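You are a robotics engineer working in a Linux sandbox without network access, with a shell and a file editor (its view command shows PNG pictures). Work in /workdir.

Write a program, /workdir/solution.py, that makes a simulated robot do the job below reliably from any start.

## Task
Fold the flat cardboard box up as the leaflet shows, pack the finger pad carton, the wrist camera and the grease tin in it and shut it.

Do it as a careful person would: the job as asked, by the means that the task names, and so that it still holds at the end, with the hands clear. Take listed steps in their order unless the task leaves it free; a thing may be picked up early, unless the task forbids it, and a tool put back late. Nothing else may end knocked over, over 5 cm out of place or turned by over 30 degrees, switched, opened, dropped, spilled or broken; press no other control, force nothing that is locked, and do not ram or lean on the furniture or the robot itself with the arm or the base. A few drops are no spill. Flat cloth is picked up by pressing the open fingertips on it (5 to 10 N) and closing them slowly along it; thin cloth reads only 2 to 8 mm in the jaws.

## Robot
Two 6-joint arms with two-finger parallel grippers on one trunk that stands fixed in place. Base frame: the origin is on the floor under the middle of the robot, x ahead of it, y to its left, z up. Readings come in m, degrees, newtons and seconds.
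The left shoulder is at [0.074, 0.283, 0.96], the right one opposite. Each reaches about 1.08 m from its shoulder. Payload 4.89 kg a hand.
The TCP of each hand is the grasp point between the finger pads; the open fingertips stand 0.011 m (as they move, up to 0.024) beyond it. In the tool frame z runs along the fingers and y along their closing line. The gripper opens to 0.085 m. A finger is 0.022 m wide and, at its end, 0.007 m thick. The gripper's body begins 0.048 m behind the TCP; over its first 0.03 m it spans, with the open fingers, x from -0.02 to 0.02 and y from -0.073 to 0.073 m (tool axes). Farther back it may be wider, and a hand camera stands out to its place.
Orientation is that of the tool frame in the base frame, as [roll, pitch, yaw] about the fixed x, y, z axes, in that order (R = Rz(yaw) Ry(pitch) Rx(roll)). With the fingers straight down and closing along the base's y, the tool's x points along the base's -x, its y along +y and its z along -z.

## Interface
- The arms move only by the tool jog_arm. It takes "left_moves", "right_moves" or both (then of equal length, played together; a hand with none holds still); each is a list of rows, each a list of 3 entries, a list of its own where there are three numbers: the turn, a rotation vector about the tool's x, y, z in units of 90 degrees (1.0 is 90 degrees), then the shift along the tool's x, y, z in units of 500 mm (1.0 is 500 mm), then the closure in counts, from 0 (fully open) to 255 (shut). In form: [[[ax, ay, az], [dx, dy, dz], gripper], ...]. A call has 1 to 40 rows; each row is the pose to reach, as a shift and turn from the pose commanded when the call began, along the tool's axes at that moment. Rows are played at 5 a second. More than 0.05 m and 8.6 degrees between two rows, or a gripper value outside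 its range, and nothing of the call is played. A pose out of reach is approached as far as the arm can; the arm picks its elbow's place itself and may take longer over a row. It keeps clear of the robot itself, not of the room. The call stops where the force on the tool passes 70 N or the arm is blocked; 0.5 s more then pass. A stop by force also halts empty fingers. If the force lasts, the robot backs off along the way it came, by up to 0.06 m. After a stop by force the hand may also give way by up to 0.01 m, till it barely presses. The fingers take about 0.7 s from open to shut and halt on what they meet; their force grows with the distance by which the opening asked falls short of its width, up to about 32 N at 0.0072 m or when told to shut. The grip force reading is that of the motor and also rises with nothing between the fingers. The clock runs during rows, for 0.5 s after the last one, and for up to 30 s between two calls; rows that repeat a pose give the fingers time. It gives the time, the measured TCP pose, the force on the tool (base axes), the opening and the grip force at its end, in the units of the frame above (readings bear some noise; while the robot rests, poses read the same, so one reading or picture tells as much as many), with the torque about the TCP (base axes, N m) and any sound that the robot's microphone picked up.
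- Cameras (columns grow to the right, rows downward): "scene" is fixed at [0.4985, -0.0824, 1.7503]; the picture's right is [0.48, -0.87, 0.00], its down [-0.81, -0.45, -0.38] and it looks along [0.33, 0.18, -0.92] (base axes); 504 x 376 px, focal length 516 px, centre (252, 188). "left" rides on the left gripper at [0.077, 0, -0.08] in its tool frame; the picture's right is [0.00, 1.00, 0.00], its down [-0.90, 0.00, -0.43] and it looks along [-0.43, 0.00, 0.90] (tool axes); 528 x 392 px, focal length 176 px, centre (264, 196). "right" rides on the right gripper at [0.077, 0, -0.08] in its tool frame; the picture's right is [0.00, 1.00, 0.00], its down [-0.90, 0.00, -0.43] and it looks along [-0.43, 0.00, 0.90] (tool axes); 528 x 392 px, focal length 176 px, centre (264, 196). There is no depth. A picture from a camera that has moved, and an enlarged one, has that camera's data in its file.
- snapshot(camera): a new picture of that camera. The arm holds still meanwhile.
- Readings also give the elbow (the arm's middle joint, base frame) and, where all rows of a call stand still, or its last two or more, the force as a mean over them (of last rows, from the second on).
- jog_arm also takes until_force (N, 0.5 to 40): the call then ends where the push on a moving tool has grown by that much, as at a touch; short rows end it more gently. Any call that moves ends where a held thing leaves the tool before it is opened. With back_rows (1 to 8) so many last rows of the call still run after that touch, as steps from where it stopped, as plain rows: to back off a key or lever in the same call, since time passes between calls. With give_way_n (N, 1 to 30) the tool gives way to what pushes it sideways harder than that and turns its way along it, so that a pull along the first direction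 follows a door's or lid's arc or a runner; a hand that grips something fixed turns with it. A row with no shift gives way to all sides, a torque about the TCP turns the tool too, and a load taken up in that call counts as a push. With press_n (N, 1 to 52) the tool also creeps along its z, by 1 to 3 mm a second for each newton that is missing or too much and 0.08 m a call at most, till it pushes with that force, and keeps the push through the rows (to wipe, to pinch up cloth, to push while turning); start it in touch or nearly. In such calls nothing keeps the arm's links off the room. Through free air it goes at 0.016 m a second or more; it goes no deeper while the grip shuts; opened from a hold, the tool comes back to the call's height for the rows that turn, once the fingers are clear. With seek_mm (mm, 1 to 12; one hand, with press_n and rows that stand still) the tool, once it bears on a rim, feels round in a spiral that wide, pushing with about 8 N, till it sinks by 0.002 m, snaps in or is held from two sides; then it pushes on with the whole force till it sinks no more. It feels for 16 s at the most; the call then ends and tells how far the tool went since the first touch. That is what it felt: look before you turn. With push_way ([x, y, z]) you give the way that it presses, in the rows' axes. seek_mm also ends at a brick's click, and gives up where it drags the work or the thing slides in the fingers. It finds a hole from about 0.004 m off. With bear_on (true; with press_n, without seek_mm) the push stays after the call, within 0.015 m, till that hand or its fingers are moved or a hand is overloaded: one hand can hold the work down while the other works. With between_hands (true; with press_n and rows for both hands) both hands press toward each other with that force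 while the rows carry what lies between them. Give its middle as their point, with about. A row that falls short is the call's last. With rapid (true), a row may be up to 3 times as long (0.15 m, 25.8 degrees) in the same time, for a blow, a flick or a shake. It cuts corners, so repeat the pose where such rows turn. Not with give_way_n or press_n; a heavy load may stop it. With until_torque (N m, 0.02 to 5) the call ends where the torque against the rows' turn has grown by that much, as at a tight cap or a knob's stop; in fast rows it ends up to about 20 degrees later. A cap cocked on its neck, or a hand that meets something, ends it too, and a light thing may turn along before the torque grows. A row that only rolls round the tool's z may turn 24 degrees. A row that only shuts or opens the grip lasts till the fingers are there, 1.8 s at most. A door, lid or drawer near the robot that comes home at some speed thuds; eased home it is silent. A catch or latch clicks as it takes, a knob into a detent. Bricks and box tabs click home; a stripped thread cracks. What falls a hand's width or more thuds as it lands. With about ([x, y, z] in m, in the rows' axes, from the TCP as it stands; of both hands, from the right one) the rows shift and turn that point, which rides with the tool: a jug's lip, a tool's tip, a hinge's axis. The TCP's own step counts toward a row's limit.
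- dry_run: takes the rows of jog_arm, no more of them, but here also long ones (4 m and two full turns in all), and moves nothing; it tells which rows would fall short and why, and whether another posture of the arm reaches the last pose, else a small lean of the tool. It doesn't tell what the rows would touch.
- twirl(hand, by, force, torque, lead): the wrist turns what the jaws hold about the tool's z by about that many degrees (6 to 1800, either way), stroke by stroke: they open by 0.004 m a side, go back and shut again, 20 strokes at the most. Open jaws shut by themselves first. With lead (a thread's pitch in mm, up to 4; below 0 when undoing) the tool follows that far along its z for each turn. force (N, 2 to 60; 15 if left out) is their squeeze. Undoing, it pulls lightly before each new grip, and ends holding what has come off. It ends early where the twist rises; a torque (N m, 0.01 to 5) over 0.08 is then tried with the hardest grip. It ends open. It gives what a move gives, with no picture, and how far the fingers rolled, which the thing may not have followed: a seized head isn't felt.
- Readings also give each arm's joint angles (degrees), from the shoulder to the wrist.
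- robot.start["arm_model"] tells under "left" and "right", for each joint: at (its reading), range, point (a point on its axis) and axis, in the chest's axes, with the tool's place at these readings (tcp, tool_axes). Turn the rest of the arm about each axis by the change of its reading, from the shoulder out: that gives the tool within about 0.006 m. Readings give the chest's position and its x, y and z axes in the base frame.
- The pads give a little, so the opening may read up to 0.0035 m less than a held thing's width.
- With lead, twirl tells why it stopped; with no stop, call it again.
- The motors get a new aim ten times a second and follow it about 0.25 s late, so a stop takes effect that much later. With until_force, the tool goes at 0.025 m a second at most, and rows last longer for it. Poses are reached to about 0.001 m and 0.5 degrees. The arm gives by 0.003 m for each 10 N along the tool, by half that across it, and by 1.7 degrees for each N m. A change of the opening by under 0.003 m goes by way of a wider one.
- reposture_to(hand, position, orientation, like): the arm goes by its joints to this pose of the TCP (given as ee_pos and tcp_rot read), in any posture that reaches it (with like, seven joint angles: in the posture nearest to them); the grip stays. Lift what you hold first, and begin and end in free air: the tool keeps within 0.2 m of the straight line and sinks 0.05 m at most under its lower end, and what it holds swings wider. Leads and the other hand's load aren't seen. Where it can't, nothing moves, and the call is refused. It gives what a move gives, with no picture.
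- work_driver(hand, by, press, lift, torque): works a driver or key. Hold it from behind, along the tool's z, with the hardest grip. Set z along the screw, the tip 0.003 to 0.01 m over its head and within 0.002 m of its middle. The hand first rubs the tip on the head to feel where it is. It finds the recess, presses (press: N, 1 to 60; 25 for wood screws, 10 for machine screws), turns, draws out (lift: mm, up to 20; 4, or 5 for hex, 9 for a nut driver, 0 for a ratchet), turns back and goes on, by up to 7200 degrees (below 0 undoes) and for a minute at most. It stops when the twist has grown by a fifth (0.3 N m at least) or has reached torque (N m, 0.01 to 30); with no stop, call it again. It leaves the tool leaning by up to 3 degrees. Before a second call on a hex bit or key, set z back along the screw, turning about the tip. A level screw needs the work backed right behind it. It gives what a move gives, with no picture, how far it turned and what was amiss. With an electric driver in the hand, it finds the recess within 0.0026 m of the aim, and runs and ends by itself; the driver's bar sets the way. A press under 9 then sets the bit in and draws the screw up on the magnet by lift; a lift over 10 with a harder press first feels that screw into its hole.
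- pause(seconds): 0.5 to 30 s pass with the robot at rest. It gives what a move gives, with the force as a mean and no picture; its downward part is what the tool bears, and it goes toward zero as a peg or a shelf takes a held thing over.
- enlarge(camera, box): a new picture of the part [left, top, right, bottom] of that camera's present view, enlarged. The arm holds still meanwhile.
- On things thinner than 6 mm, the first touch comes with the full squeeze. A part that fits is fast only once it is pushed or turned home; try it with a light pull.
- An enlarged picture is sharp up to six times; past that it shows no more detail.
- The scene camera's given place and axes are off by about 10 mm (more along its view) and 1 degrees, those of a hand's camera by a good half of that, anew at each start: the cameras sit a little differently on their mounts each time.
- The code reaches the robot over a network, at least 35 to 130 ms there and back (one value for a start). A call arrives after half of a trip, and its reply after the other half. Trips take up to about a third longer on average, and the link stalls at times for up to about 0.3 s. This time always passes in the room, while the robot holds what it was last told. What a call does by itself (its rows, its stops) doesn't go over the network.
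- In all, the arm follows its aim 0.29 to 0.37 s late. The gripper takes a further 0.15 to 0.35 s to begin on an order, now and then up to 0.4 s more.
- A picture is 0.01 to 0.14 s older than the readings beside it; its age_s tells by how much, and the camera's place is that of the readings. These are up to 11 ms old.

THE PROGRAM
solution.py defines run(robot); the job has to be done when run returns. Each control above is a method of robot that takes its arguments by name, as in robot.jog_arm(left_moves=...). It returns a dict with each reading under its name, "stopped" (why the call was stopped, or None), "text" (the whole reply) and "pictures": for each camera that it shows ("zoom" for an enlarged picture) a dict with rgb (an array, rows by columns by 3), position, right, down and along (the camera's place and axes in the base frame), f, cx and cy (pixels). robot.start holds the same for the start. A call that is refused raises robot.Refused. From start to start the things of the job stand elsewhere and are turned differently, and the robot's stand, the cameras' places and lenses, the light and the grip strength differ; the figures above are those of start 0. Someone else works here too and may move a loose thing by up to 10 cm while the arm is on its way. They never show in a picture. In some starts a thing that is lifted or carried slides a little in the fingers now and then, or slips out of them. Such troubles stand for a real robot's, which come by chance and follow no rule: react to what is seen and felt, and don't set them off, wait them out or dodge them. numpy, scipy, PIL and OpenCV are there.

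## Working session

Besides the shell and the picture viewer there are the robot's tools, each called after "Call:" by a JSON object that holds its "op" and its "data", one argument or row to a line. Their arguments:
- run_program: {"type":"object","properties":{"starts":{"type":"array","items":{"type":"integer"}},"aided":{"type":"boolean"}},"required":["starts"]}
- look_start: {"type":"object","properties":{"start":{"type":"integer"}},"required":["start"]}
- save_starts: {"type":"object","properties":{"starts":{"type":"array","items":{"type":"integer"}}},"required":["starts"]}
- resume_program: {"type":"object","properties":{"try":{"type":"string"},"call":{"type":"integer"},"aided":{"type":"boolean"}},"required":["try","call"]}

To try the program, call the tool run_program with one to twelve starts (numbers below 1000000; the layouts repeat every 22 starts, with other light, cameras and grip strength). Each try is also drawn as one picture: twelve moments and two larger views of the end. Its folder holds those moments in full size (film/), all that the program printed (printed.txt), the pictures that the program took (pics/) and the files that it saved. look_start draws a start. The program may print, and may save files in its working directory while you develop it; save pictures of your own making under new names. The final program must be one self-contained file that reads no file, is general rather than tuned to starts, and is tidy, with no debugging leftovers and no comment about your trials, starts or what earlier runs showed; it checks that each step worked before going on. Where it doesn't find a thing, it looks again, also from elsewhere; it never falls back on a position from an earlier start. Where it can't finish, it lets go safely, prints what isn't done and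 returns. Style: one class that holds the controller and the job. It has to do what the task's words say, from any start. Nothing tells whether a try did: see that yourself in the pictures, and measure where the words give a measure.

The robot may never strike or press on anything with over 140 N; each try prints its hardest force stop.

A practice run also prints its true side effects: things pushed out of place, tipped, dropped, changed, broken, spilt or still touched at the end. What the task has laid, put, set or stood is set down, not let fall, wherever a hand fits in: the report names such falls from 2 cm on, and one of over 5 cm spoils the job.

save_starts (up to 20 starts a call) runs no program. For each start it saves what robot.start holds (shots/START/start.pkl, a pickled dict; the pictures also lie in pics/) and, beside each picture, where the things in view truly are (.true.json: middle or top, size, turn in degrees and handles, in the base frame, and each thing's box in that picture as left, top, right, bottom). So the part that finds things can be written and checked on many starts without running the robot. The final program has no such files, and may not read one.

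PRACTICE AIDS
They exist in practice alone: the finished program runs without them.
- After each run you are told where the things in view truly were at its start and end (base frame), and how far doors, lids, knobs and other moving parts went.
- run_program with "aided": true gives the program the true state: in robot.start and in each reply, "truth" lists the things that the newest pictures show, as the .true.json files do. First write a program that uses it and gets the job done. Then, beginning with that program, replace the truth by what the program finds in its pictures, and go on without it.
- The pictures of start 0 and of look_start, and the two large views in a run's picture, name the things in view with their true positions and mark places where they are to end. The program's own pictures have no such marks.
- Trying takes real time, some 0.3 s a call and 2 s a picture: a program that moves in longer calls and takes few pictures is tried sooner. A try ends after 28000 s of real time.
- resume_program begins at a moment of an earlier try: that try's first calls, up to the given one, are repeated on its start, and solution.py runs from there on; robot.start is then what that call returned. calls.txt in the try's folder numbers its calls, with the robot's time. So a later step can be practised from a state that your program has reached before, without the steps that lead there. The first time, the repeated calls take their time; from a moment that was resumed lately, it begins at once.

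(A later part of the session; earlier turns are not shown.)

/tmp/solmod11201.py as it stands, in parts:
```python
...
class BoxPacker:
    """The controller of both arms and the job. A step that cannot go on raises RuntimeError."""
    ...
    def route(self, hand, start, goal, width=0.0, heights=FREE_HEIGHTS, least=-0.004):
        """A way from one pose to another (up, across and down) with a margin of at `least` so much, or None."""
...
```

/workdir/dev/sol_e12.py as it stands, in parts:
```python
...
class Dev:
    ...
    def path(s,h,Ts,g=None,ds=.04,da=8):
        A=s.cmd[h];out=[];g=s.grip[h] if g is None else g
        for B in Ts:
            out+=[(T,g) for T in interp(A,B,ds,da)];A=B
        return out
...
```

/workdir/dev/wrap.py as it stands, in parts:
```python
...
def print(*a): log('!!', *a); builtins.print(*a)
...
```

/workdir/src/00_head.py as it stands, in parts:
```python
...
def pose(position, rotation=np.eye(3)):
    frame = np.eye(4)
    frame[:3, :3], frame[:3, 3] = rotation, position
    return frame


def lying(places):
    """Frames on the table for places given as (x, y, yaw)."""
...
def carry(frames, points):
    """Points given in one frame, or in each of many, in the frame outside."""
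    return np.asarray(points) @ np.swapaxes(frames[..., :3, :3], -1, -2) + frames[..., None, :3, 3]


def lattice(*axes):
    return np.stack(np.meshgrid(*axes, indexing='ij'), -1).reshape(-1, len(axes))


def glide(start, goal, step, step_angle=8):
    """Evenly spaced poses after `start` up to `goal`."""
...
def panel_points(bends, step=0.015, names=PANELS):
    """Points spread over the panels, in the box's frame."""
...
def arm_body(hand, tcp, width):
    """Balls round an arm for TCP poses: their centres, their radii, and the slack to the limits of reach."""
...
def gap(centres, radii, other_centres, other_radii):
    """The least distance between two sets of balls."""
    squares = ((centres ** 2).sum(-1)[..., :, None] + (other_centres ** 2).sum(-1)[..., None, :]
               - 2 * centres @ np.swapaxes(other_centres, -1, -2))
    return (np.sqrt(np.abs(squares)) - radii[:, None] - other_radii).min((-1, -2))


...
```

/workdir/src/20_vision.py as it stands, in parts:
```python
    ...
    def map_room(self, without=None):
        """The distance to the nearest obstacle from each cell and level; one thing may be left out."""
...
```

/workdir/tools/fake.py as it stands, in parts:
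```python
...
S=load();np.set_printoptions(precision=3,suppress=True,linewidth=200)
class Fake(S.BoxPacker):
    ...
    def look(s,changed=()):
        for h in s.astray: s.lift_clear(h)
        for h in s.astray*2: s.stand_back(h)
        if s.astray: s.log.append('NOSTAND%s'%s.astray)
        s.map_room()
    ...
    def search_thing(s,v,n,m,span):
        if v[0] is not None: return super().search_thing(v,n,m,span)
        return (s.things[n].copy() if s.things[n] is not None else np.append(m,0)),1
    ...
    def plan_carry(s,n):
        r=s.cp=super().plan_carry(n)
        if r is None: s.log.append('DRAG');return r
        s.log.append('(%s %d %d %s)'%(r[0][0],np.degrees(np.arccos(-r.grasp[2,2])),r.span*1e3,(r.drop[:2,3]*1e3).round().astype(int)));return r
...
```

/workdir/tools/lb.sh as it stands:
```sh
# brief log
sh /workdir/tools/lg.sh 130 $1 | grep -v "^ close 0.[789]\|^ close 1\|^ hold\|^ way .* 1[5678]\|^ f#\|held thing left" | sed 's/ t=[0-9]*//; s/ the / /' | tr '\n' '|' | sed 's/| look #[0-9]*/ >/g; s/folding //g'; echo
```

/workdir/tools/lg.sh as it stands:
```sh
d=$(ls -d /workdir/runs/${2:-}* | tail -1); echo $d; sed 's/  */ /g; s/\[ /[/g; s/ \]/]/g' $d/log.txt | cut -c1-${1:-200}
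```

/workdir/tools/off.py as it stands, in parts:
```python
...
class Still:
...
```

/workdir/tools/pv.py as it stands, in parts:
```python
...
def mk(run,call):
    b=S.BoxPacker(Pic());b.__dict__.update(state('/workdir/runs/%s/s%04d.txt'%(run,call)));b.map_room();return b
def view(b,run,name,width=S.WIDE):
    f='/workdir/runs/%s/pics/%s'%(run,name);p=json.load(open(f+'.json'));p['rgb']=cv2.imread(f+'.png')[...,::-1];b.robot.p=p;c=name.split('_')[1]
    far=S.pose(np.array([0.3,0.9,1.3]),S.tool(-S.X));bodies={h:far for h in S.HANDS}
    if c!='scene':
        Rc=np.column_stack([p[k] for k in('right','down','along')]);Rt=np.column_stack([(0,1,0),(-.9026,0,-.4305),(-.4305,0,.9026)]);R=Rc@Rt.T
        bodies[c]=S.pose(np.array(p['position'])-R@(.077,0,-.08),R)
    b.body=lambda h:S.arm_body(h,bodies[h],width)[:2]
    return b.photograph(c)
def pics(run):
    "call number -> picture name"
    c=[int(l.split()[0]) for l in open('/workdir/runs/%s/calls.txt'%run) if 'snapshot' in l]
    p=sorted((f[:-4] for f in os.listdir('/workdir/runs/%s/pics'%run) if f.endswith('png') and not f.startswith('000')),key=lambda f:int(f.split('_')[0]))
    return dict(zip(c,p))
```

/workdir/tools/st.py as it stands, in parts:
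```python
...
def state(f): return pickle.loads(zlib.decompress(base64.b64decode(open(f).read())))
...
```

```bash
cd /workdir && cat tools/build.sh; cat tools/dev*.py 2>/dev/null | head -150; ls tools dev; sh tools/lb.sh 039_start49 | tr '|' '\n' | tail -32
```

```text
# usage: [VERB=1 KEEP=0 STOP=name] build.sh [run call]  |  build.sh final
cd /workdir
if [ "$1" = final ]; then cat src/*.py > solution.py; exit; fi
ST=""; [ -n "$1" ] && ST=$(cat runs/$1*/s$(printf %04d $2).txt)
(cat src/*.py; echo "VERB=${VERB:-0};KEEP=${KEEP:-0};STOP='${STOP:-}';ONLY='${ONLY:-}';CALL0=${2:-0};SAB=[${SAB:-}];STATE='$ST'"; cat dev/wrap.py) > solution.py
python -m py_compile solution.py
dev:
base.py
e1.py
e10.py
e11.py
e12.py
e13.py
e2.py
e20.py
e3.py
e4.py
e5.py
e6.py
e7.py
e8.py
e9.py
ops.py
sol_e12.py
wrap.py
x.py

tools:
build.sh
ed.py
exp.sh
fake.py
fs.sh
kin.py
lay.py
lb.sh
lg.sh
mont.py
off.py
pv.py
replan.py
st.py
top.py
v.py
vt.py
flap #344
 slide left n [20. 0. -16.] > 0.97 [0.8 1.2 0.1]  > 0.97 [0.6 1.3 0.1] flap=56(60) 
raising lid #387 > 0.98 [0.6 1.1 0.5] flap=46(46) lid=13(17) bw=22(19) 
packing finger pad carton #412
 carry right lean 0 span 44 [-40. 36.] [-0.6 1.2 -180.9]
 see f 0.99 [0.8 0.] [0.2 1.2]
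!! packing finger pad carton: the finger pad carton is not between the fingers > 0.98 [0.5 1.2 0.5] 
packing finger pad carton #425
 carry left lean 0 span 44 [-40. 36.] [-1.1 1.5 0.6]
!! packing finger pad carton: the left hand has no clear way > 0.98 [0.6 1.2 0.6] 
packing finger pad carton #428
 carry left lean 0 span 44 [-40. 36.] [-1.1 1.5 -179.4]
!! packing finger pad carton: the left hand has no clear way > 0.98 [0.6 1.3 0.6] 
packing finger pad carton #431
 carry left lean 0 span 44 [-40. 36.] [-1.1 1.5 0.6]
!! packing finger pad carton: the left hand has no clear way > 0.98 [0.6 1.3 0.6] 
packing finger pad carton #434
 carry left lean 0 span 44 [-40. 36.] [-1.1 1.5 0.6]
!! packing finger pad carton: the left hand has no clear way > 0.98 [0.6 1.2 0.6] 
packing finger pad carton #437
 carry left lean 0 span 44 [-40. 36.] [-1.1 1.5 0.6]
!! packing finger pad carton: the left hand has no clear way > 0.98 [0.5 1.2 0.5] 
packing finger pad carton #440
 carry left lean 0 span 44 [-40. 36.] [-1.1 1.5 -179.4]
!! packing finger pad carton: the left hand has no clear way > 0.97 [0.6 1.2 0.6] 
packing finger pad carton #443
 carry left lean 0 span 44 [-40. 36.] [-1.1 1.5 0.6]
!! packing finger pad carton: the left hand has no clear way > 0.98 [0.6 1.2 0.6] 
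packing finger pad carton #446
!! Stopped: packing finger pad carton fails again and again. Not done: packing the finger pad carton, packing the wrist camera
end calls 446 pics 142 time 970 real 2001 cpu 240 mem 456
```

```bash
cd /workdir && cat dev/wrap.py; tail -n +1 runs/039_start44/log.txt | grep -n "packing" | head -3; sed -n '/packing finger pad carton/,+45p' runs/039_start44/log.txt | head -60 | cut -c1-220
```

```text
# ---- development wrapper
import builtins, pickle, zlib, base64, time as _time, traceback
np.set_printoptions(precision=1, suppress=True, linewidth=200)
_log = open('log.txt', 'w')
def log(*a): builtins.print(*a, file=_log, flush=True)
def print(*a): log('!!', *a); builtins.print(*a)
def short(k): return k.replace('flat cardboard box', '').strip() or 'box'
AB = {'left side':'near side','right side':'far side','left front ear':'near front ear','right front ear':'far front ear','left back ear':'near back ear','right back ear':'far back ear','left lid wing':'near wing','right lid wing':'far wing','lid flap':'flap'}
def ab(n): return ''.join(w[0] for w in n.split()) if ' ' in n else n
def true_place(T):
    P={'left side':(-.0915,0),'right side':(.0915,0),'back wall':(0,.0865),'front wall':(0,-.0865)}
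    a=[(0,0)];b=[T['box']['centre'][:2]]
    for k,v in P.items():
        if k in T: a.append(v);b.append(T[k]['pivot'][:2])
    flat=lambda *n:all(k in T and abs(T[k]['now'])<1.5 for k in n)
    if flat('back wall','lid') and 'lid flap' in T: a.append((0,.3025));b.append(T['lid flap']['pivot'][:2])
    a=np.array(a)@[1,1j];b=np.array(b)@[1,1j];r=((b-b.mean())*np.conj(a-a.mean())).sum()
    r=r/abs(r) if len(a)>1 else np.exp(1j*np.radians(T['box']['yaw']));c=b.mean()-r*a.mean()
    return np.array([c.real,c.imag,np.degrees(np.angle(r))])
class Spy:
    def __init__(s, r): s.r=r;s.start=r.start;s.Refused=r.Refused;s.n=CALL0;s.T={};s.pics=0
    def __getattr__(s, k):
        def f(**a):
            r=getattr(s.r,k)(**a);s.n+=1
            if k=='snapshot':
                s.pics+=1
                for t in r.get('truth',[]): s.T[short(t['name'])]=t
            else:
                s.T={}
                odd=[l[:110] for l in r['text'].split('\n') if l and not l.startswith(('left_','right_','chest','time','stopped')) and 'allow a turn' not in l and 'stops so far' not in l]
                if r['stopped'] and 'was asked' not in r['stopped']: odd.append(r['stopped'][11:70])
                if odd: log('   #%d'%s.n,odd)
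            return r
        return f
class Dev(BoxPacker):
    shown={};sab=False;loud=False
    def err(s):
        T=s.robot.T
        if 'box' not in T: return ''
        e=s.place-true_place(T);e[2]=(e[2]+180)%360-180
        return np.append(e[:2]@lying(s.place)[:2,:2]*1e3,e[2])
    def truths(s):
        out=[]
        for k,t in s.robot.T.items():
            if 'now' in t and abs(t['now']-s.shown.get(k,0))>1.5:
                s.shown[k]=t['now'];n=AB.get(k,k);out.append('%s=%.0f(%.0f)'%(ab(n),t['now'],s.bends.get(n,0)))
        return ' '.join(out)
    def fit_box(s,*a,**k):
        r=super().fit_box(*a,**k);s.share=r[2]
        if KEEP and k.get('calibrate'): s.dump('cal',a[0])
        return r
    def dump(s,tag,views):
        pickle.dump(dict(views=[{k:(v[k].astype('u1') if k in('raw','clear') else v[k]) for k in('camera','raw','f','centre','given','clear')} for v in views],T=s.robot.T,place=s.place,bends=dict(s.bends),mounts=s.mounts,table=s.table),open('v%04d_%s.pkl'%(s.robot.n,tag),'wb'))
    def photograph(s,c):
        v=super().photograph(c);v['raw']=v['rgb'].round();return v
    def overview(s,*a):
        v=super().overview(*a)
        if KEEP>1: s.dump('look',v)
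        return v
    def drag(s,n):
        s.loud=True
        try: super().drag(n)
        finally: s.loud=False
    def move(s,h,w,step=.04,**o):
        r=super().move(h,w,step,**o)
        if (s.loud or r and o.get('until_force')==6) and o:
            M=s.tcp(h);log('   m#%d'%s.robot.n,h[0],(M[:3,3]+M[:3,2]*finger_reach(s.width[h]))*1e3,(w[-1][0]-M)[:3,3]*1e3,s.reading[h+'_ft_force'],s.reading[h+'_ft_torque'],'T' if r else '')
        return r
    def search_thing(s,v,n,m,span):
        p,q=super().search_thing(v,n,m,span);t=s.robot.T.get(n)
        if len(v)<3: log('  see %s %.2f'%(n[0],q),(p[:2]-m)*1e3,(p[:2]-t['centre'][:2])*1e3 if t else '')
        return p,q
    def plan_drop(s,h,l,sp,a,box): return super().plan_drop(h,l,sp,a,np.r_[box,[[1,1,1]]])
    def steps(s):
        st=super().steps()
        return [k for k in st if re.search(ONLY,k.name)]
    def look(s):
        p=s.place
        try: super().look()
        finally:
            d=(s.place-p)*[1e3,1e3,1]
            log('  look #%d %.2f'%(s.robot.n,s.share),'MOVED %s'%d if abs(d/[4,4,2]).max()>1 else '',s.err(),s.truths(),'ASTRAY' if s.astray else '')
    def look_closely(s):
        p=s.place
        try: super().look_closely()
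        finally: log('  close %.2f'%s.share,s.err(),'moved',(s.place-p)*[1e3,1e3,1])
    def survey(s):
        super().survey();s.sab=any(np.linalg.norm(s.place[:2]-p)<.008 for p in SAB);log('survey %.2f'%s.share,s.err(),s.place*[1e3,1e3,1],{k:v is not None for k,v in s.things.items()} if any(v is None for v in s.things.values()) else '')
    def hold(s,h,w,f): super().hold(h,w,f);VERB and log('  hold',h,s.force(h))
    def follow(s,h,w,step=.01,**o):
        r=super().follow(h,w,step,**o)
        if VERB>1 or VERB and np.linalg.norm(s.force(h))>3:
            M=np.linalg.inv(lying(s.place))@s.tcp(h);log('   f#%d'%s.robot.n,h[0],(M[:3,3]+M[:3,2]*finger_reach(s.width[h]))*1e3,s.force(h),'T' if r else '')
        return r
    def slide(s,h,n,w,t):
        log('  slide',h,n and n[0],(t[-1]-t[0])*[1e3,1e3,1]);super().slide(h,n,w,t)
    def plan_carry(s,n):
        r=super().plan_carry(n)
        if r is None: log('  drag');return r
        t=s.robot.T.get(n)
        log('  carry',r[0],'lean %d span %d'%(np.degrees(np.arccos(-r.grasp[2,2])),r.span*1e3),r.drop[:2,3]*1e3,t and (s.things[n]-[*t['centre'][:2],t['yaw']])*[1e3,1e3,1]);return r
    def note_packed(s,n):
        r=super().note_packed(n);log('  packed',r and np.ravel(s.packed[n])*1e3);return r
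    def seat_tabs(s,h,p):
        if s.sab and s.tries['rolling the front wall']==1: raise RuntimeError('SABOTAGE')
        super().seat_tabs(h,p)
    def rate(s,w,p):
        r=super().rate(w,p);s.rated=r[0][0] if len(p) else 0;return r
    def make_room(s,steps):
        a=super().make_room(steps);log('  way',a.args[0],'%.0f'%(s.rated*1e3));return a
    def attempt(s,steps):
        if steps[0][0]==STOP: raise KeyboardInterrupt
        log('%s #%d t=%.0f'%(steps[0][0],s.robot.n,s.reading['time']))
        st={k:getattr(s,k) for k in('mounts','place','bends','things','packed','table','easel','ball','clutter','width','tries')}
        open('s%04d.txt'%s.robot.n,'wb').write(base64.b64encode(zlib.compress(pickle.dumps(st))))
        super().attempt(steps)
class Resumed(Dev):
    def survey(s):
        s.st=pickle.loads(zlib.decompress(base64.b64decode(STATE)));s.__dict__.update(s.st);s.map_room();s.astray=[]
def run(robot):
    t=_time.time();b=(Resumed if STATE else Dev)(Spy(robot))
    try: b.run()
    except KeyboardInterrupt: pass
    except Exception: log(traceback.format_exc());raise
    finally: log('end calls %d pics %d time %.0f real %.0f cpu %.0f mem %d'%(b.robot.n,b.robot.pics,b.reading['time'],_time.time()-t,_time.process_time(),__import__('resource').getrusage(0).ru_maxrss/1e3))
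107:packing the finger pad carton #402 t=912
114:!! packing the finger pad carton: the box has moved
116:packing the finger pad carton #430 t=980
```

```bash
cd /workdir && python - <<'E'
import sys;sys.path.insert(0,'tools')
from pv import *
P=pics('039_start44')
print({k:v for k,v in P.items() if 398<k<440})
E
cat tools/mont.py
```

```text
{400: '438_scene', 401: '439_left', 402: '440_right', 406: '444_left', 410: '448_left', 418: '456_left', 419: '457_right', 428: '467_scene', 429: '468_left', 430: '469_right', 432: '471_right', 433: '472_scene', 436: '475_left', 437: '476_scene'}
import sys
from PIL import Image
out=sys.argv[1]; cols=int(sys.argv[2]); sc=float(sys.argv[3])
ims=[Image.open(f).convert('RGB') for f in sys.argv[4:]]
w=int(max(i.size[0] for i in ims)*sc);h=int(max(i.size[1] for i in ims)*sc)
rows=(len(ims)+cols-1)//cols
W=Image.new('RGB',(w*cols,h*rows))
for k,i in enumerate(ims): W.paste(i.resize((int(i.size[0]*sc),int(i.size[1]*sc)),Image.LANCZOS),((k%cols)*w,(k//cols)*h))
W.save(out)
```

```bash
cd /workdir && sed -n 107,118p runs/039_start44/log.txt | cut -c1-200; cd runs/039_start44/pics; python /workdir/tools/mont.py /tmp/a.png 3 0.9 438_scene.png 444_left.png 448_left.png 456_left.png 457_right.png 467_scene.png
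```

```text
packing the finger pad carton #402 t=912
  way finger pad carton 18
  carry left lean 23 span 44 [-40.   43.3] [  -1.6    0.5 -180. ]
  see f 1.00 [-27.7  57.8] [-0.3 -1.7]
  carry left lean 23 span 44 [-40.   28.7] [  -0.3   -1.7 -180.2]
  see f 0.95 [0. 3.] [-0.3  1.3]
  close 0.96 [ 42.  -17.2   9.7] moved [0. 0. 0.]
!! packing the finger pad carton: the box has moved
  look #430 0.96 MOVED [-46.3  -3.6  -9.9] [-0.9  0.4 -0.2]  
packing the finger pad carton #430 t=980
  way finger pad carton 18
  see f -0.60 [-162.  282.] [-402.6  -91.7]
```

View /tmp/a.png

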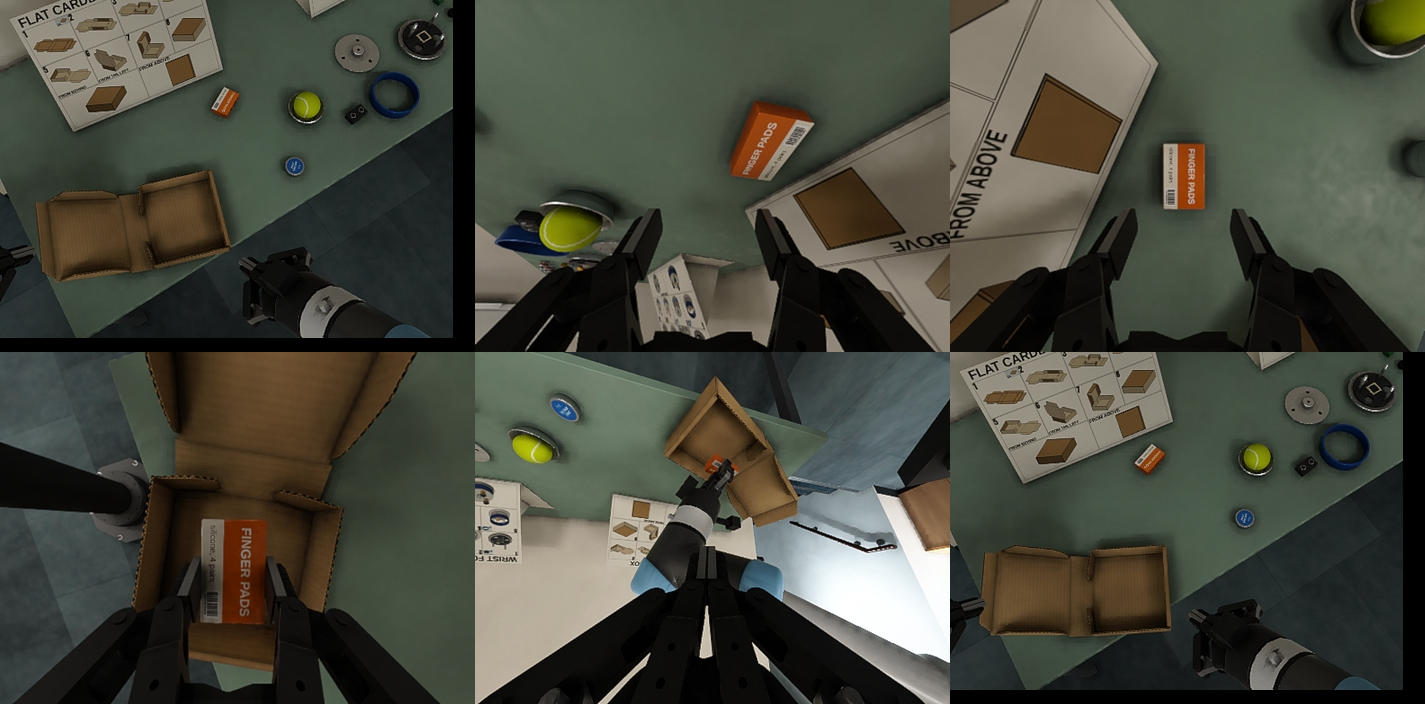

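```bash
cd /workdir && cat tools/replan.py; cat tools/fake.py; cat runs/039_start44/printed.txt | tail -30 | cut -c1-300; ls runs/039_start44/film
```

```text
"replan.py run call [n]: kinematic run from a saved state, telling why routes fail"
import sys;sys.path.insert(0,'/workdir/tools')
from fake import *
from st import state
class R(Fake):
    def survey(s):
        s.__dict__.update(state(s.file));s.tries.clear();s.map_room();s.look()
    def route(s,h,a,g,w=0.,*x,**k):
        r=super().route(h,a,g,w,*x,**k)
        if r is None and sys._getframe(1).f_code.co_name=='travel':
            for n,p in (('start',a),('goal',g),('over',S.pose(S.Z*(S.TABLE+.13-g[2,3]))@g)):
                m,balls=s.margin(h,p,w);box=S.carry(S.lying(s.place),S.panel_points(s.bends,.03))
                print(n,p[:3,3],p[:3,0],p[:3,2],'m %.0f other %.0f box %.0f'%(m*1e3,1e3*S.gap(*balls,*s.body(S.OTHER[h])),1e3*S.gap(*balls,box,np.full(len(box),.015))))
            print('other',s.aim[S.OTHER[h]][:3].T[[3,0,2]].ravel())
        return r
def go(run,call):
    r=Still(17);r.Refused=KeyboardInterrupt;b=R(r);b.log=[];b.start_n=17;b.n=0;b.worst=np.ones(2);b.file='runs/%s/s%04d.txt'%(run,int(call))
    S.print=lambda m:b.log.append('<'+m.split(': ')[1][:40]+'>') if 'is folded' not in m else None
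    b.run();print(run,call,' '.join(b.log),flush=True)
if __name__=='__main__':
    for a in sys.argv[1:]: go(*a.split(':'))
"kinematic dry run of the whole job on a saved start: checks the planner"
import sys;sys.path.insert(0,'/workdir/tools')
from off import *
from scipy.spatial.transform import Rotation as Rot
S=load();np.set_printoptions(precision=3,suppress=True,linewidth=200)
class Fake(S.BoxPacker):
    def move(s,h,wps,step=.04,**o):
        last=s.aim[h];P=[]
        for f,w in wps: P+=S.glide(last,f,max(step,.02));last=f
        m,balls=s.margin(h,np.array(P),s.width[h]);g=S.gap(*balls,*s.body(S.OTHER[h])).min()
        s.worst=np.minimum(s.worst,[m.min(),g])
        s.aim[h],s.width[h]=wps[-1];s.astray=[h]+[o for o in s.astray if o!=h];r=s.reading=dict(s.reading)
        r[h+'_ee_pos']=last[:3,3];r[h+'_tcp_rot']=Rot.from_matrix(last[:3,:3]).as_euler('xyz',degrees=True);r[h+'_opening']=wps[-1][1];r[h+'_grip_force']=20
        s.heard+='click click'*('press_n' in o);s.n+=1
        return sys._getframe(2).f_code.co_name in('touch','seat_tabs') or o.get('until_force')==2
    def force(s,h): return s.push
    def lift_edge(s,h,e,n,a): s.push=10*e.outward;super().lift_edge(h,e,n,a)
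    def fold_ear(s,h,o,p,n): super().fold_ear(h,o,p,n);s.bends[n.split()[0]+' side']=72
    def rate(s,w,p):
        r=super().rate(w,p);s.rated=r[0][0] if len(p) else 0;return r
    def look(s,changed=()):
        for h in s.astray: s.lift_clear(h)
        for h in s.astray*2: s.stand_back(h)
        if s.astray: s.log.append('NOSTAND%s'%s.astray)
        s.map_room()
    def look_closely(s): pass
    def check_held(s,*a): pass
    def plan_drag(s,n):
        r=s.dp=super().plan_drag(n);s.log.append('(%s %d %s)'%(r[0][0],np.degrees(np.arccos(-r[1][0][2,2])),(r[2]*1e3).round()));return r
    def drag(s,n): super().drag(n);s.things[n]=s.things[n]+s.dp[2]
    def set_down(s,h,n,f): super().set_down(h,n,f);g=f@np.linalg.inv(s.cp.grasp);s.things[n]=np.array([*g[:2,3],np.degrees(np.arctan2(g[1,0],g[0,0]))])
    def photograph(s,c): return None if s.room is not None else super().photograph(c)
    def search_thing(s,v,n,m,span):
        if v[0] is not None: return super().search_thing(v,n,m,span)
        return (s.things[n].copy() if s.things[n] is not None else np.append(m,0)),1
    def survey(s):
        f='/tmp/sv%d.pkl'%s.start_n
        if not os.path.exists(f): s.map_all(s.find_blank());pickle.dump({k:getattr(s,k) for k in('place','things','table','easel','ball','clutter')},open(f,'wb'))
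        s.__dict__.update(pickle.load(open(f,'rb')))
        for n,p in s.things.items():
            if p is None: t=truth(s.start_n)[n];p=s.things[n]=np.array([*t['centre'][:2],t['yaw']])
            s.clutter[np.linalg.norm(S.GRID[...,:2]-p[:2],axis=-1)<S.THINGS[n][0][0]/2+.025]=0
        s.map_room();s.look()
    def slide(s,h,n,w,t): s.log.append('[slide %s%s %s]'%(h[0],n and n[0],((t[-1]-t[0])*[100,100,1]).round().astype(int)));super().slide(h,n,w,t)
    def plan_carry(s,n):
        r=s.cp=super().plan_carry(n)
        if r is None: s.log.append('DRAG');return r
        s.log.append('(%s %d %d %s)'%(r[0][0],np.degrees(np.arccos(-r.grasp[2,2])),r.span*1e3,(r.drop[:2,3]*1e3).round().astype(int)));return r
    def make_room(s,steps):
        a=super().make_room(steps);s.log.append(''.join(w[0] for w in steps[0][0].split() if w!='the')+':'+a.args[0][0]+'%d'%(s.rated*1e3));return a
    def travel(s,h,w,held=0.):
        if s.route(h,s.aim[h],w[0],max(w[1],s.width[h],held)) is None:
            s.k=getattr(s,'k',0)+1;pickle.dump(({k:v for k,v in s.__dict__.items() if k not in('robot','views','reading')},{k:v for k,v in s.reading.items() if k!='pictures'},h,w,held),open('/tmp/fk_%d_%d.pkl'%(s.start_n,s.k),'wb'))
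        super().travel(h,w,held)
    def attempt(s,steps):
        s.worst=np.ones(2)
        if s.tries[steps[0].name]>3: raise RuntimeError('x: enough')
        super().attempt(steps)
        if s.worst[0]<-.004 or s.worst[1]<-.004: s.log.append('!%s'%(s.worst*1e3).round())
if __name__=='__main__':
  for n in map(int,sys.argv[1:]):
    r=Still(n);r.Refused=KeyboardInterrupt;b=Fake(r);b.log=[];b.start_n=n;b.n=0;b.worst=np.ones(2);t=time.time()
    S.print=lambda m:b.log.append('<'+m.split(': ')[1][:40]+'>') if 'is folded' not in m else None
    b.run();print(n,' '.join(b.log),b.n,'%ds'%(time.time()-t),flush=True)
packing the finger pad carton: the box has moved
packing the finger pad carton: the finger pad carton is not to be found
packing the finger pad carton: the finger pad carton is not to be found
packing the finger pad carton: the finger pad carton is not to be found
packing the finger pad carton: the finger pad carton is not to be found
packing the finger pad carton: the finger pad carton is not to be found
packing the finger pad carton: the finger pad carton is not to be found
packing the finger pad carton: the finger pad carton is not to be found
Stopped: packing the finger pad carton fails again and again. Not done: packing the finger pad carton, packing the wrist camera, packing the grease tin, shutting the lid
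00_0s.png
01_156s.png
02_511s.png
03_859s.png
04_1052s.png
05_1127s.png
06_1182s.png
07_1217s.png
08_1273s.png
09_1311s.png
10_1358s.png
11_1365s.png
```

```bash
cd /workdir && cat > /tmp/r44.py <<'E'
import sys;sys.path.insert(0,'tools')
from fake import *
from st import state
r=Still(17);r.Refused=KeyboardInterrupt;b=Fake(r);b.log=[];b.start_n=17;b.n=0;b.worst=np.ones(2)
b.__dict__.update(state('runs/039_start44/s0402.txt'));b.tries.clear();b.map_room();b.look()
n='finger pad carton';print(b.things,b.place)
b.things[n]=np.array([0.9813,0.1578,155.0]);
import pv
v=pv.view(pv.mk('039_start44',402),'039_start44','448_left',0.068);p,q=S.BoxPacker.search_thing(b,[v],n,b.things[n][:2],0.05);print(p,q)
for add in (0,180):
  b.things[n]=p+(0,0,add)
  plan=b.plan_carry(n);fr=S.lying(b.things[n])@plan.grasp
  a=S.pose(.02*S.Z)@fr;g=S.lying(b.place)@S.pose(.08*S.Z)@plan.drop
  rt=b.route(plan.hand,a,g,plan.span,S.CARRY_HEIGHTS)
  print(b.log, fr[:3,0]);
  for k in [a]+rt: print(k[:3,3],k[:3,0],k[:3,2])
  P=sum([S.glide(x,y,.01) for x,y in zip([a]+rt,rt)],[])
  thing=S.carry(np.linalg.inv(plan.grasp),S.lattice(np.linspace(-.035,.035,6),np.linspace(-.022,.022,4),[0,.02]))
  box=S.carry(S.lying(b.place),S.panel_points(b.bends,.006))
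  print(np.array([S.gap(S.carry(k,thing),np.zeros(len(thing)),box,np.zeros(len(box))) for k in P]).round(3))
  c,rad,_=S.arm_body(plan.hand,np.array(P),plan.span)
  print(np.array([S.gap(k,rad,box,np.zeros(len(box))) for k in c]).round(3))
E
python /tmp/r44.py
```

```text
{'finger pad carton': array([  1.008,   0.101, -15.   ]), 'wrist camera': array([  1.052,  -0.231, -41.25 ]), 'grease tin': array([ 0.873, -0.102, -3.75 ])} [ 0.685  0.125 26.827]
[  0.98   0.16 -26.25] 0.9671655
['(l 15 44 [-40  31])'] [ 0.86 -0.43  0.28]
[0.98 0.16 0.79] [ 0.86 -0.43  0.28] [ 0.25 -0.12 -0.96]
[0.98 0.16 0.83] [ 0.86 -0.43  0.28] [ 0.25 -0.12 -0.96]
[0.8  0.13 0.83] [-0.69 -0.72 -0.1 ] [ 0.24 -0.09 -0.97]
[0.63 0.13 0.85] [-0.43  0.86  0.28] [-0.12  0.25 -0.96]
[0.63 0.13 0.85] [-0.43  0.86  0.28] [-0.12  0.25 -0.96]
[0.15 0.15 0.15 0.15 0.15 0.14 0.14 0.13 0.12 0.12 0.11 0.1  0.09 0.08 0.07 0.06 0.04 0.04 0.03 0.02 0.01 0.   0.01 0.01 0.01 0.01 0.02 0.02 0.03 0.03 0.03 0.04 0.04 0.05 0.06 0.06 0.05 0.05 0.04
 0.04 0.04]
[0.11 0.12 0.12 0.13 0.14 0.14 0.13 0.12 0.11 0.1  0.1  0.09 0.08 0.07 0.07 0.06 0.05 0.04 0.04 0.03 0.03 0.02 0.02 0.02 0.02 0.02 0.02 0.03 0.03 0.04 0.04 0.05 0.06 0.06 0.07 0.07 0.06 0.05 0.05
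 0.04 0.04]
['(l 15 44 [-40  31])', '(l 15 44 [-40  41])'] [-0.86  0.43 -0.28]
[0.98 0.16 0.79] [-0.86  0.43 -0.28] [ 0.25 -0.12 -0.96]
[0.98 0.16 0.83] [-0.86  0.43 -0.28] [ 0.25 -0.12 -0.96]
[0.63 0.14 0.85] [-0.43  0.86 -0.28] [ 0.12 -0.25 -0.96]
[0.63 0.14 0.85] [-0.43  0.86 -0.28] [ 0.12 -0.25 -0.96]
[0.15 0.15 0.15 0.15 0.15 0.14 0.13 0.13 0.12 0.11 0.1  0.09 0.08 0.07 0.07 0.06 0.05 0.04 0.04 0.03 0.03 0.02 0.02 0.02 0.02 0.03 0.03 0.03 0.03 0.03 0.03 0.04 0.05 0.05 0.05 0.06 0.05 0.04 0.04
 0.04 0.04]
[0.11 0.12 0.12 0.13 0.14 0.13 0.13 0.12 0.12 0.11 0.11 0.1  0.09 0.08 0.07 0.06 0.06 0.05 0.04 0.04 0.03 0.03 0.03 0.03 0.03 0.04 0.03 0.03 0.03 0.04 0.04 0.04 0.05 0.06 0.07 0.07 0.06 0.06 0.05
 0.04 0.04]
```

```bash
cd /workdir && sed -n '/packing the finger pad carton #412/,+22p' runs/039_start49/log.txt | cut -c1-200; python tools/replan.py 039_start49:425; python - <<'E'
import sys;sys.path.insert(0,'tools')
from pv import *
P=pics('039_start49')
print({k:v for k,v in P.items() if 408<k<430})
E
```

```text
packing the finger pad carton #412 t=942
  way finger pad carton 18
  carry right lean 0 span 44 [-40.  36.] [  -0.6    1.2 -180.9]
  see f 0.99 [0.8 0. ] [0.2 1.2]
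!! packing the finger pad carton: the finger pad carton is not between the fingers
  look #425 0.98  [0.5 1.2 0.5]  
packing the finger pad carton #425 t=970
  way finger pad carton 18
  carry left lean 0 span 44 [-40.  36.] [-1.1  1.5  0.6]
!! packing the finger pad carton: the left hand has no clear way
  look #428 0.98  [0.6 1.2 0.6]  
packing the finger pad carton #428 t=970
  way finger pad carton 18
  carry left lean 0 span 44 [-40.  36.] [  -1.1    1.5 -179.4]
!! packing the finger pad carton: the left hand has no clear way
  look #431 0.98  [0.6 1.3 0.6]  
packing the finger pad carton #431 t=970
  way finger pad carton 18
  carry left lean 0 span 44 [-40.  36.] [-1.1  1.5  0.6]
!! packing the finger pad carton: the left hand has no clear way
  look #434 0.98  [0.6 1.3 0.6]  
packing the finger pad carton #434 t=970
  way finger pad carton 18
start [0.491 0.431 1.101] [-0.645  0.434 -0.629] [ 0.335 -0.579 -0.743] m 126 other 372 box 158
goal [ 0.734 -0.11   0.835] [-0.098  0.995  0.   ] [ 0.  0. -1.] m 45 other 3 box 177
over [ 0.734 -0.11   0.87 ] [-0.098  0.995  0.   ] [ 0.  0. -1.] m 46 other -25 box 200
other [ 0.568 -0.007  1.101 -0.458 -0.628 -0.629  0.116  0.659 -0.743]
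start [0.491 0.431 1.101] [-0.645  0.434 -0.629] [ 0.335 -0.579 -0.743] m 126 other 372 box 158
goal [ 0.734 -0.11   0.835] [-0.098  0.995  0.   ] [ 0.  0. -1.] m 45 other 3 box 177
over [ 0.734 -0.11   0.87 ] [-0.098  0.995  0.   ] [ 0.  0. -1.] m 46 other -25 box 200
other [ 0.568 -0.007  1.101 -0.458 -0.628 -0.629  0.116  0.659 -0.743]
start [0.491 0.431 1.101] [-0.645  0.434 -0.629] [ 0.335 -0.579 -0.743] m 126 other 372 box 158
goal [ 0.734 -0.11   0.835] [-0.098  0.995  0.   ] [ 0.  0. -1.] m 45 other 3 box 177
over [ 0.734 -0.11   0.87 ] [-0.098  0.995  0.   ] [ 0.  0. -1.] m 46 other -25 box 200
other [ 0.568 -0.007  1.101 -0.458 -0.628 -0.629  0.116  0.659 -0.743]
start [0.491 0.431 1.101] [-0.645  0.434 -0.629] [ 0.335 -0.579 -0.743] m 126 other 372 box 158
goal [ 0.734 -0.11   0.835] [-0.098  0.995  0.   ] [ 0.  0. -1.] m 45 other 3 box 177
over [ 0.734 -0.11   0.87 ] [-0.098  0.995  0.   ] [ 0.  0. -1.] m 46 other -25 box 200
other [ 0.568 -0.007  1.101 -0.458 -0.628 -0.629  0.116  0.659 -0.743]
start [0.491 0.431 1.101] [-0.645  0.434 -0.629] [ 0.335 -0.579 -0.743] m 126 other 372 box 158
goal [ 0.734 -0.11   0.835] [-0.098  0.995  0.   ] [ 0.  0. -1.] m 45 other 3 box 177
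over [ 0.734 -0.11   0.87 ] [-0.098  0.995  0.   ] [ 0.  0. -1.] m 46 other -25 box 200
other [ 0.568 -0.007  1.101 -0.458 -0.628 -0.629  0.116  0.659 -0.743]
start [0.491 0.431 1.101] [-0.645  0.434 -0.629] [ 0.335 -0.579 -0.743] m 126 other 372 box 158
goal [ 0.734 -0.11   0.835] [-0.098  0.995  0.   ] [ 0.  0. -1.] m 45 other 3 box 177
over [ 0.734 -0.11   0.87 ] [-0.098  0.995  0.   ] [ 0.  0. -1.] m 46 other -25 box 200
other [ 0.568 -0.007  1.101 -0.458 -0.628 -0.629  0.116  0.659 -0.743]
start [0.491 0.431 1.101] [-0.645  0.434 -0.629] [ 0.335 -0.579 -0.743] m 126 other 372 box 158
goal [ 0.734 -0.11   0.835] [-0.098  0.995  0.   ] [ 0.  0. -1.] m 45 other 3 box 177
over [ 0.734 -0.11   0.87 ] [-0.098  0.995  0.   ] [ 0.  0. -1.] m 46 other -25 box 200
other [ 0.568 -0.007  1.101 -0.458 -0.628 -0.629  0.116  0.659 -0.743]
start [0.491 0.431 1.101] [-0.645  0.434 -0.629] [ 0.335 -0.579 -0.743] m 126 other 372 box 158
goal [ 0.734 -0.11   0.835] [-0.098  0.995  0.   ] [ 0.  0. -1.] m 45 other 3 box 177
over [ 0.734 -0.11   0.87 ] [-0.098  0.995  0.   ] [ 0.  0. -1.] m 46 other -25 box 200
other [ 0.568 -0.007  1.101 -0.458 -0.628 -0.629  0.116  0.659 -0.743]
039_start49 425 pfpc:f18 (l 0 44 [-40  36]) <the left hand has no clear way> pfpc:f18 (l 0 44 [-40  36]) <the left hand has no clear way> pfpc:f18 (l 0 44 [-40  36]) <the left hand has no clear way> pfpc:f18 (l 0 44 [-40  36]) <the left hand has no clear way> <x>
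{410: '448_scene', 411: '449_left', 412: '450_right', 416: '454_right', 423: '461_scene', 424: '462_left', 425: '463_right', 426: '464_scene', 427: '465_left', 428: '466_right', 429: '467_scene'}
```

```bash
cd /workdir && sed -n '/packing the finger pad carton/,$p' runs/039_start62/log.txt | cut -c1-200; sed -n 412,424p runs/039_start49/calls.txt
```

```text
packing the finger pad carton #396 t=916
  way finger pad carton 18
  carry left lean 0 span 44 [-40.  36.] [-3.1  0.8 -0.5]
  see f 0.92 [4.5 1.5] [1.4 2.3]
  close 0.99 [-0.7  0.2  0. ] moved [-0.   0.7 -0.1]
  see f 0.93 [ 0.7 -3.8] [-0.5 -1.6]
  packed [-63.8  -2.4 -19.8  67.6]
  look #419 0.94  [-1.1  0.1 -0.1]  
packing the wrist camera #419 t=962
  way wrist camera 18
  carry right lean 0 span 30 [ 48. -36.] [  -4.1    0.6 -180.8]
  see w 1.00 [ 6.8 -2.3] [ 2.7 -1.7]
!! packing the wrist camera: the wrist camera is not between the fingers
  look #432 0.94  [-1.  -0.1 -0.1]  
packing the wrist camera #432 t=987
  way wrist camera 18
  carry right lean 0 span 30 [ 48. -36.] [  -3.6    3.6 -179.4]
  see w 1.00 [ 6.  -5.2] [ 2.4 -1.7]
   #441 ['row 8 (right hand): the held thing left the tool; the comma']
!! packing the wrist camera: the wrist camera is not between the fingers
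  look #450 0.94  [-1.  -0.2 -0.1]  
packing the wrist camera #450 t=1019
  way wrist camera 18
  see w 1.00 [ 30.8 -69.7] [0.4 1.5]
  carry right lean 0 span 30 [ 48. -36.] None
  see w 1.00 [ 1.5 -3. ] [ 1.9 -1.5]
  close 0.98 [-0.5 -0.3 -0.2] moved [ 0.3  0.3 -0. ]
  see w 0.99 [3. 0.] [ 0.5 -1.5]
  packed [ 23.8 -53.8  76.8 -22. ]
  look #477 0.97  [-0.9 -0.3  0. ]  
packing the grease tin #477 t=1067
  way grease tin 18
  carry left lean 39 span 46 [ 120.8 -189. ] [ -1.6  -0.7 -17.2]
  see g 1.00 [0.  0.8] [-1.6  0.1]
   #485 ['row 3 (left hand): the held thing left the tool; the comman']
!! packing the grease tin: the grease tin is not between the fingers
  look #492 0.97  [-1.  -0.2  0. ]  
packing the grease tin #492 t=1099
  way grease tin 18
  carry left lean 39 span 46 [ 180.9 -141.2] [ -1.8   0.3 -17.2]
  see g 1.00 [0.8 0.8] [-1.1  1.1]
  see g 1.00 [13.5 -6.8] [-1.   0.3]
  packed False
  look #513 0.97  [-1.  -0.2  0. ]  
packing the grease tin #513 t=1143
  way grease tin 18
  carry left lean 0 span 46 [48. 36.] [-1.  -0.4 29.6]
  see g 1.00 [0.7 0. ] [-0.3 -0.4]
  close 0.97 [-0.3  0.4  0.3] moved [0.2 0.9 0.2]
  see g 0.98 [-1.5  0.7] [-0.8 -1.2]
  packed [24.3 14.5 70.3 60.5]
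  look #536 0.95  [-1.1 -0.4 -0.2]  
shutting the lid #536 t=1185
  way left 18
  close 0.95 [-0.8 -0.  -0.1] moved [-0.   0.4  0. ]
  hold right [-2.1 -2.8  9.5]
  close 0.97 [-0.5 -0.2 -0.1] moved [ 0.5  0.  -0.1]
   f#556 r [ -0.1 -99.3  33.7] [-0.4 -3.5  0.3] 
   f#558 r [ -1.1 -81.4  60.1] [-0.4 -3.3  0.4] 
   f#559 l [ 1.1 49.  56.5] [-2.1  1.5  3.7] 
  look #568 0.97  [-0.2 -0.1 -0.2] flap=87(84) lid=93(90) bw=88(88) fbe=90(83) nbe=90(78) 
!! The box is folded, packed and shut.
end calls 568 pics 159 time 1261 real 2425 cpu 230 mem 454
412 942.2 s snapshot
413 954.4 s jog_arm
414 955.7 s jog_arm
415 956.6 s jog_arm
416 956.6 s snapshot
417 958.1 s jog_arm
418 960.6 s jog_arm
419 962.9 s jog_arm
420 965.0 s jog_arm
421 966.7 s jog_arm
422 969.8 s jog_arm
423 969.8 s snapshot
424 969.9 s snapshot
```

```bash
cd /workdir; cat tools/ed.py tools/fs.sh; nproc
```

```text
def edit(p,*pairs):
    s=open('/workdir/'+p).read()
    for a,b in pairs:
        assert s.count(a)==1,(p,a,s.count(a));s=s.replace(a,b)
    open('/workdir/'+p,'w').write(s)
cat /tmp/o1 /tmp/o2 | sed 's/  */ /g; s/\[ /[/g; s/:[lrfwg]1[78]//g; s/ffs fnfe fffe fnbe ffbe sns sfs/../; s/rfw fnw ffw ff rl/../'
2
```

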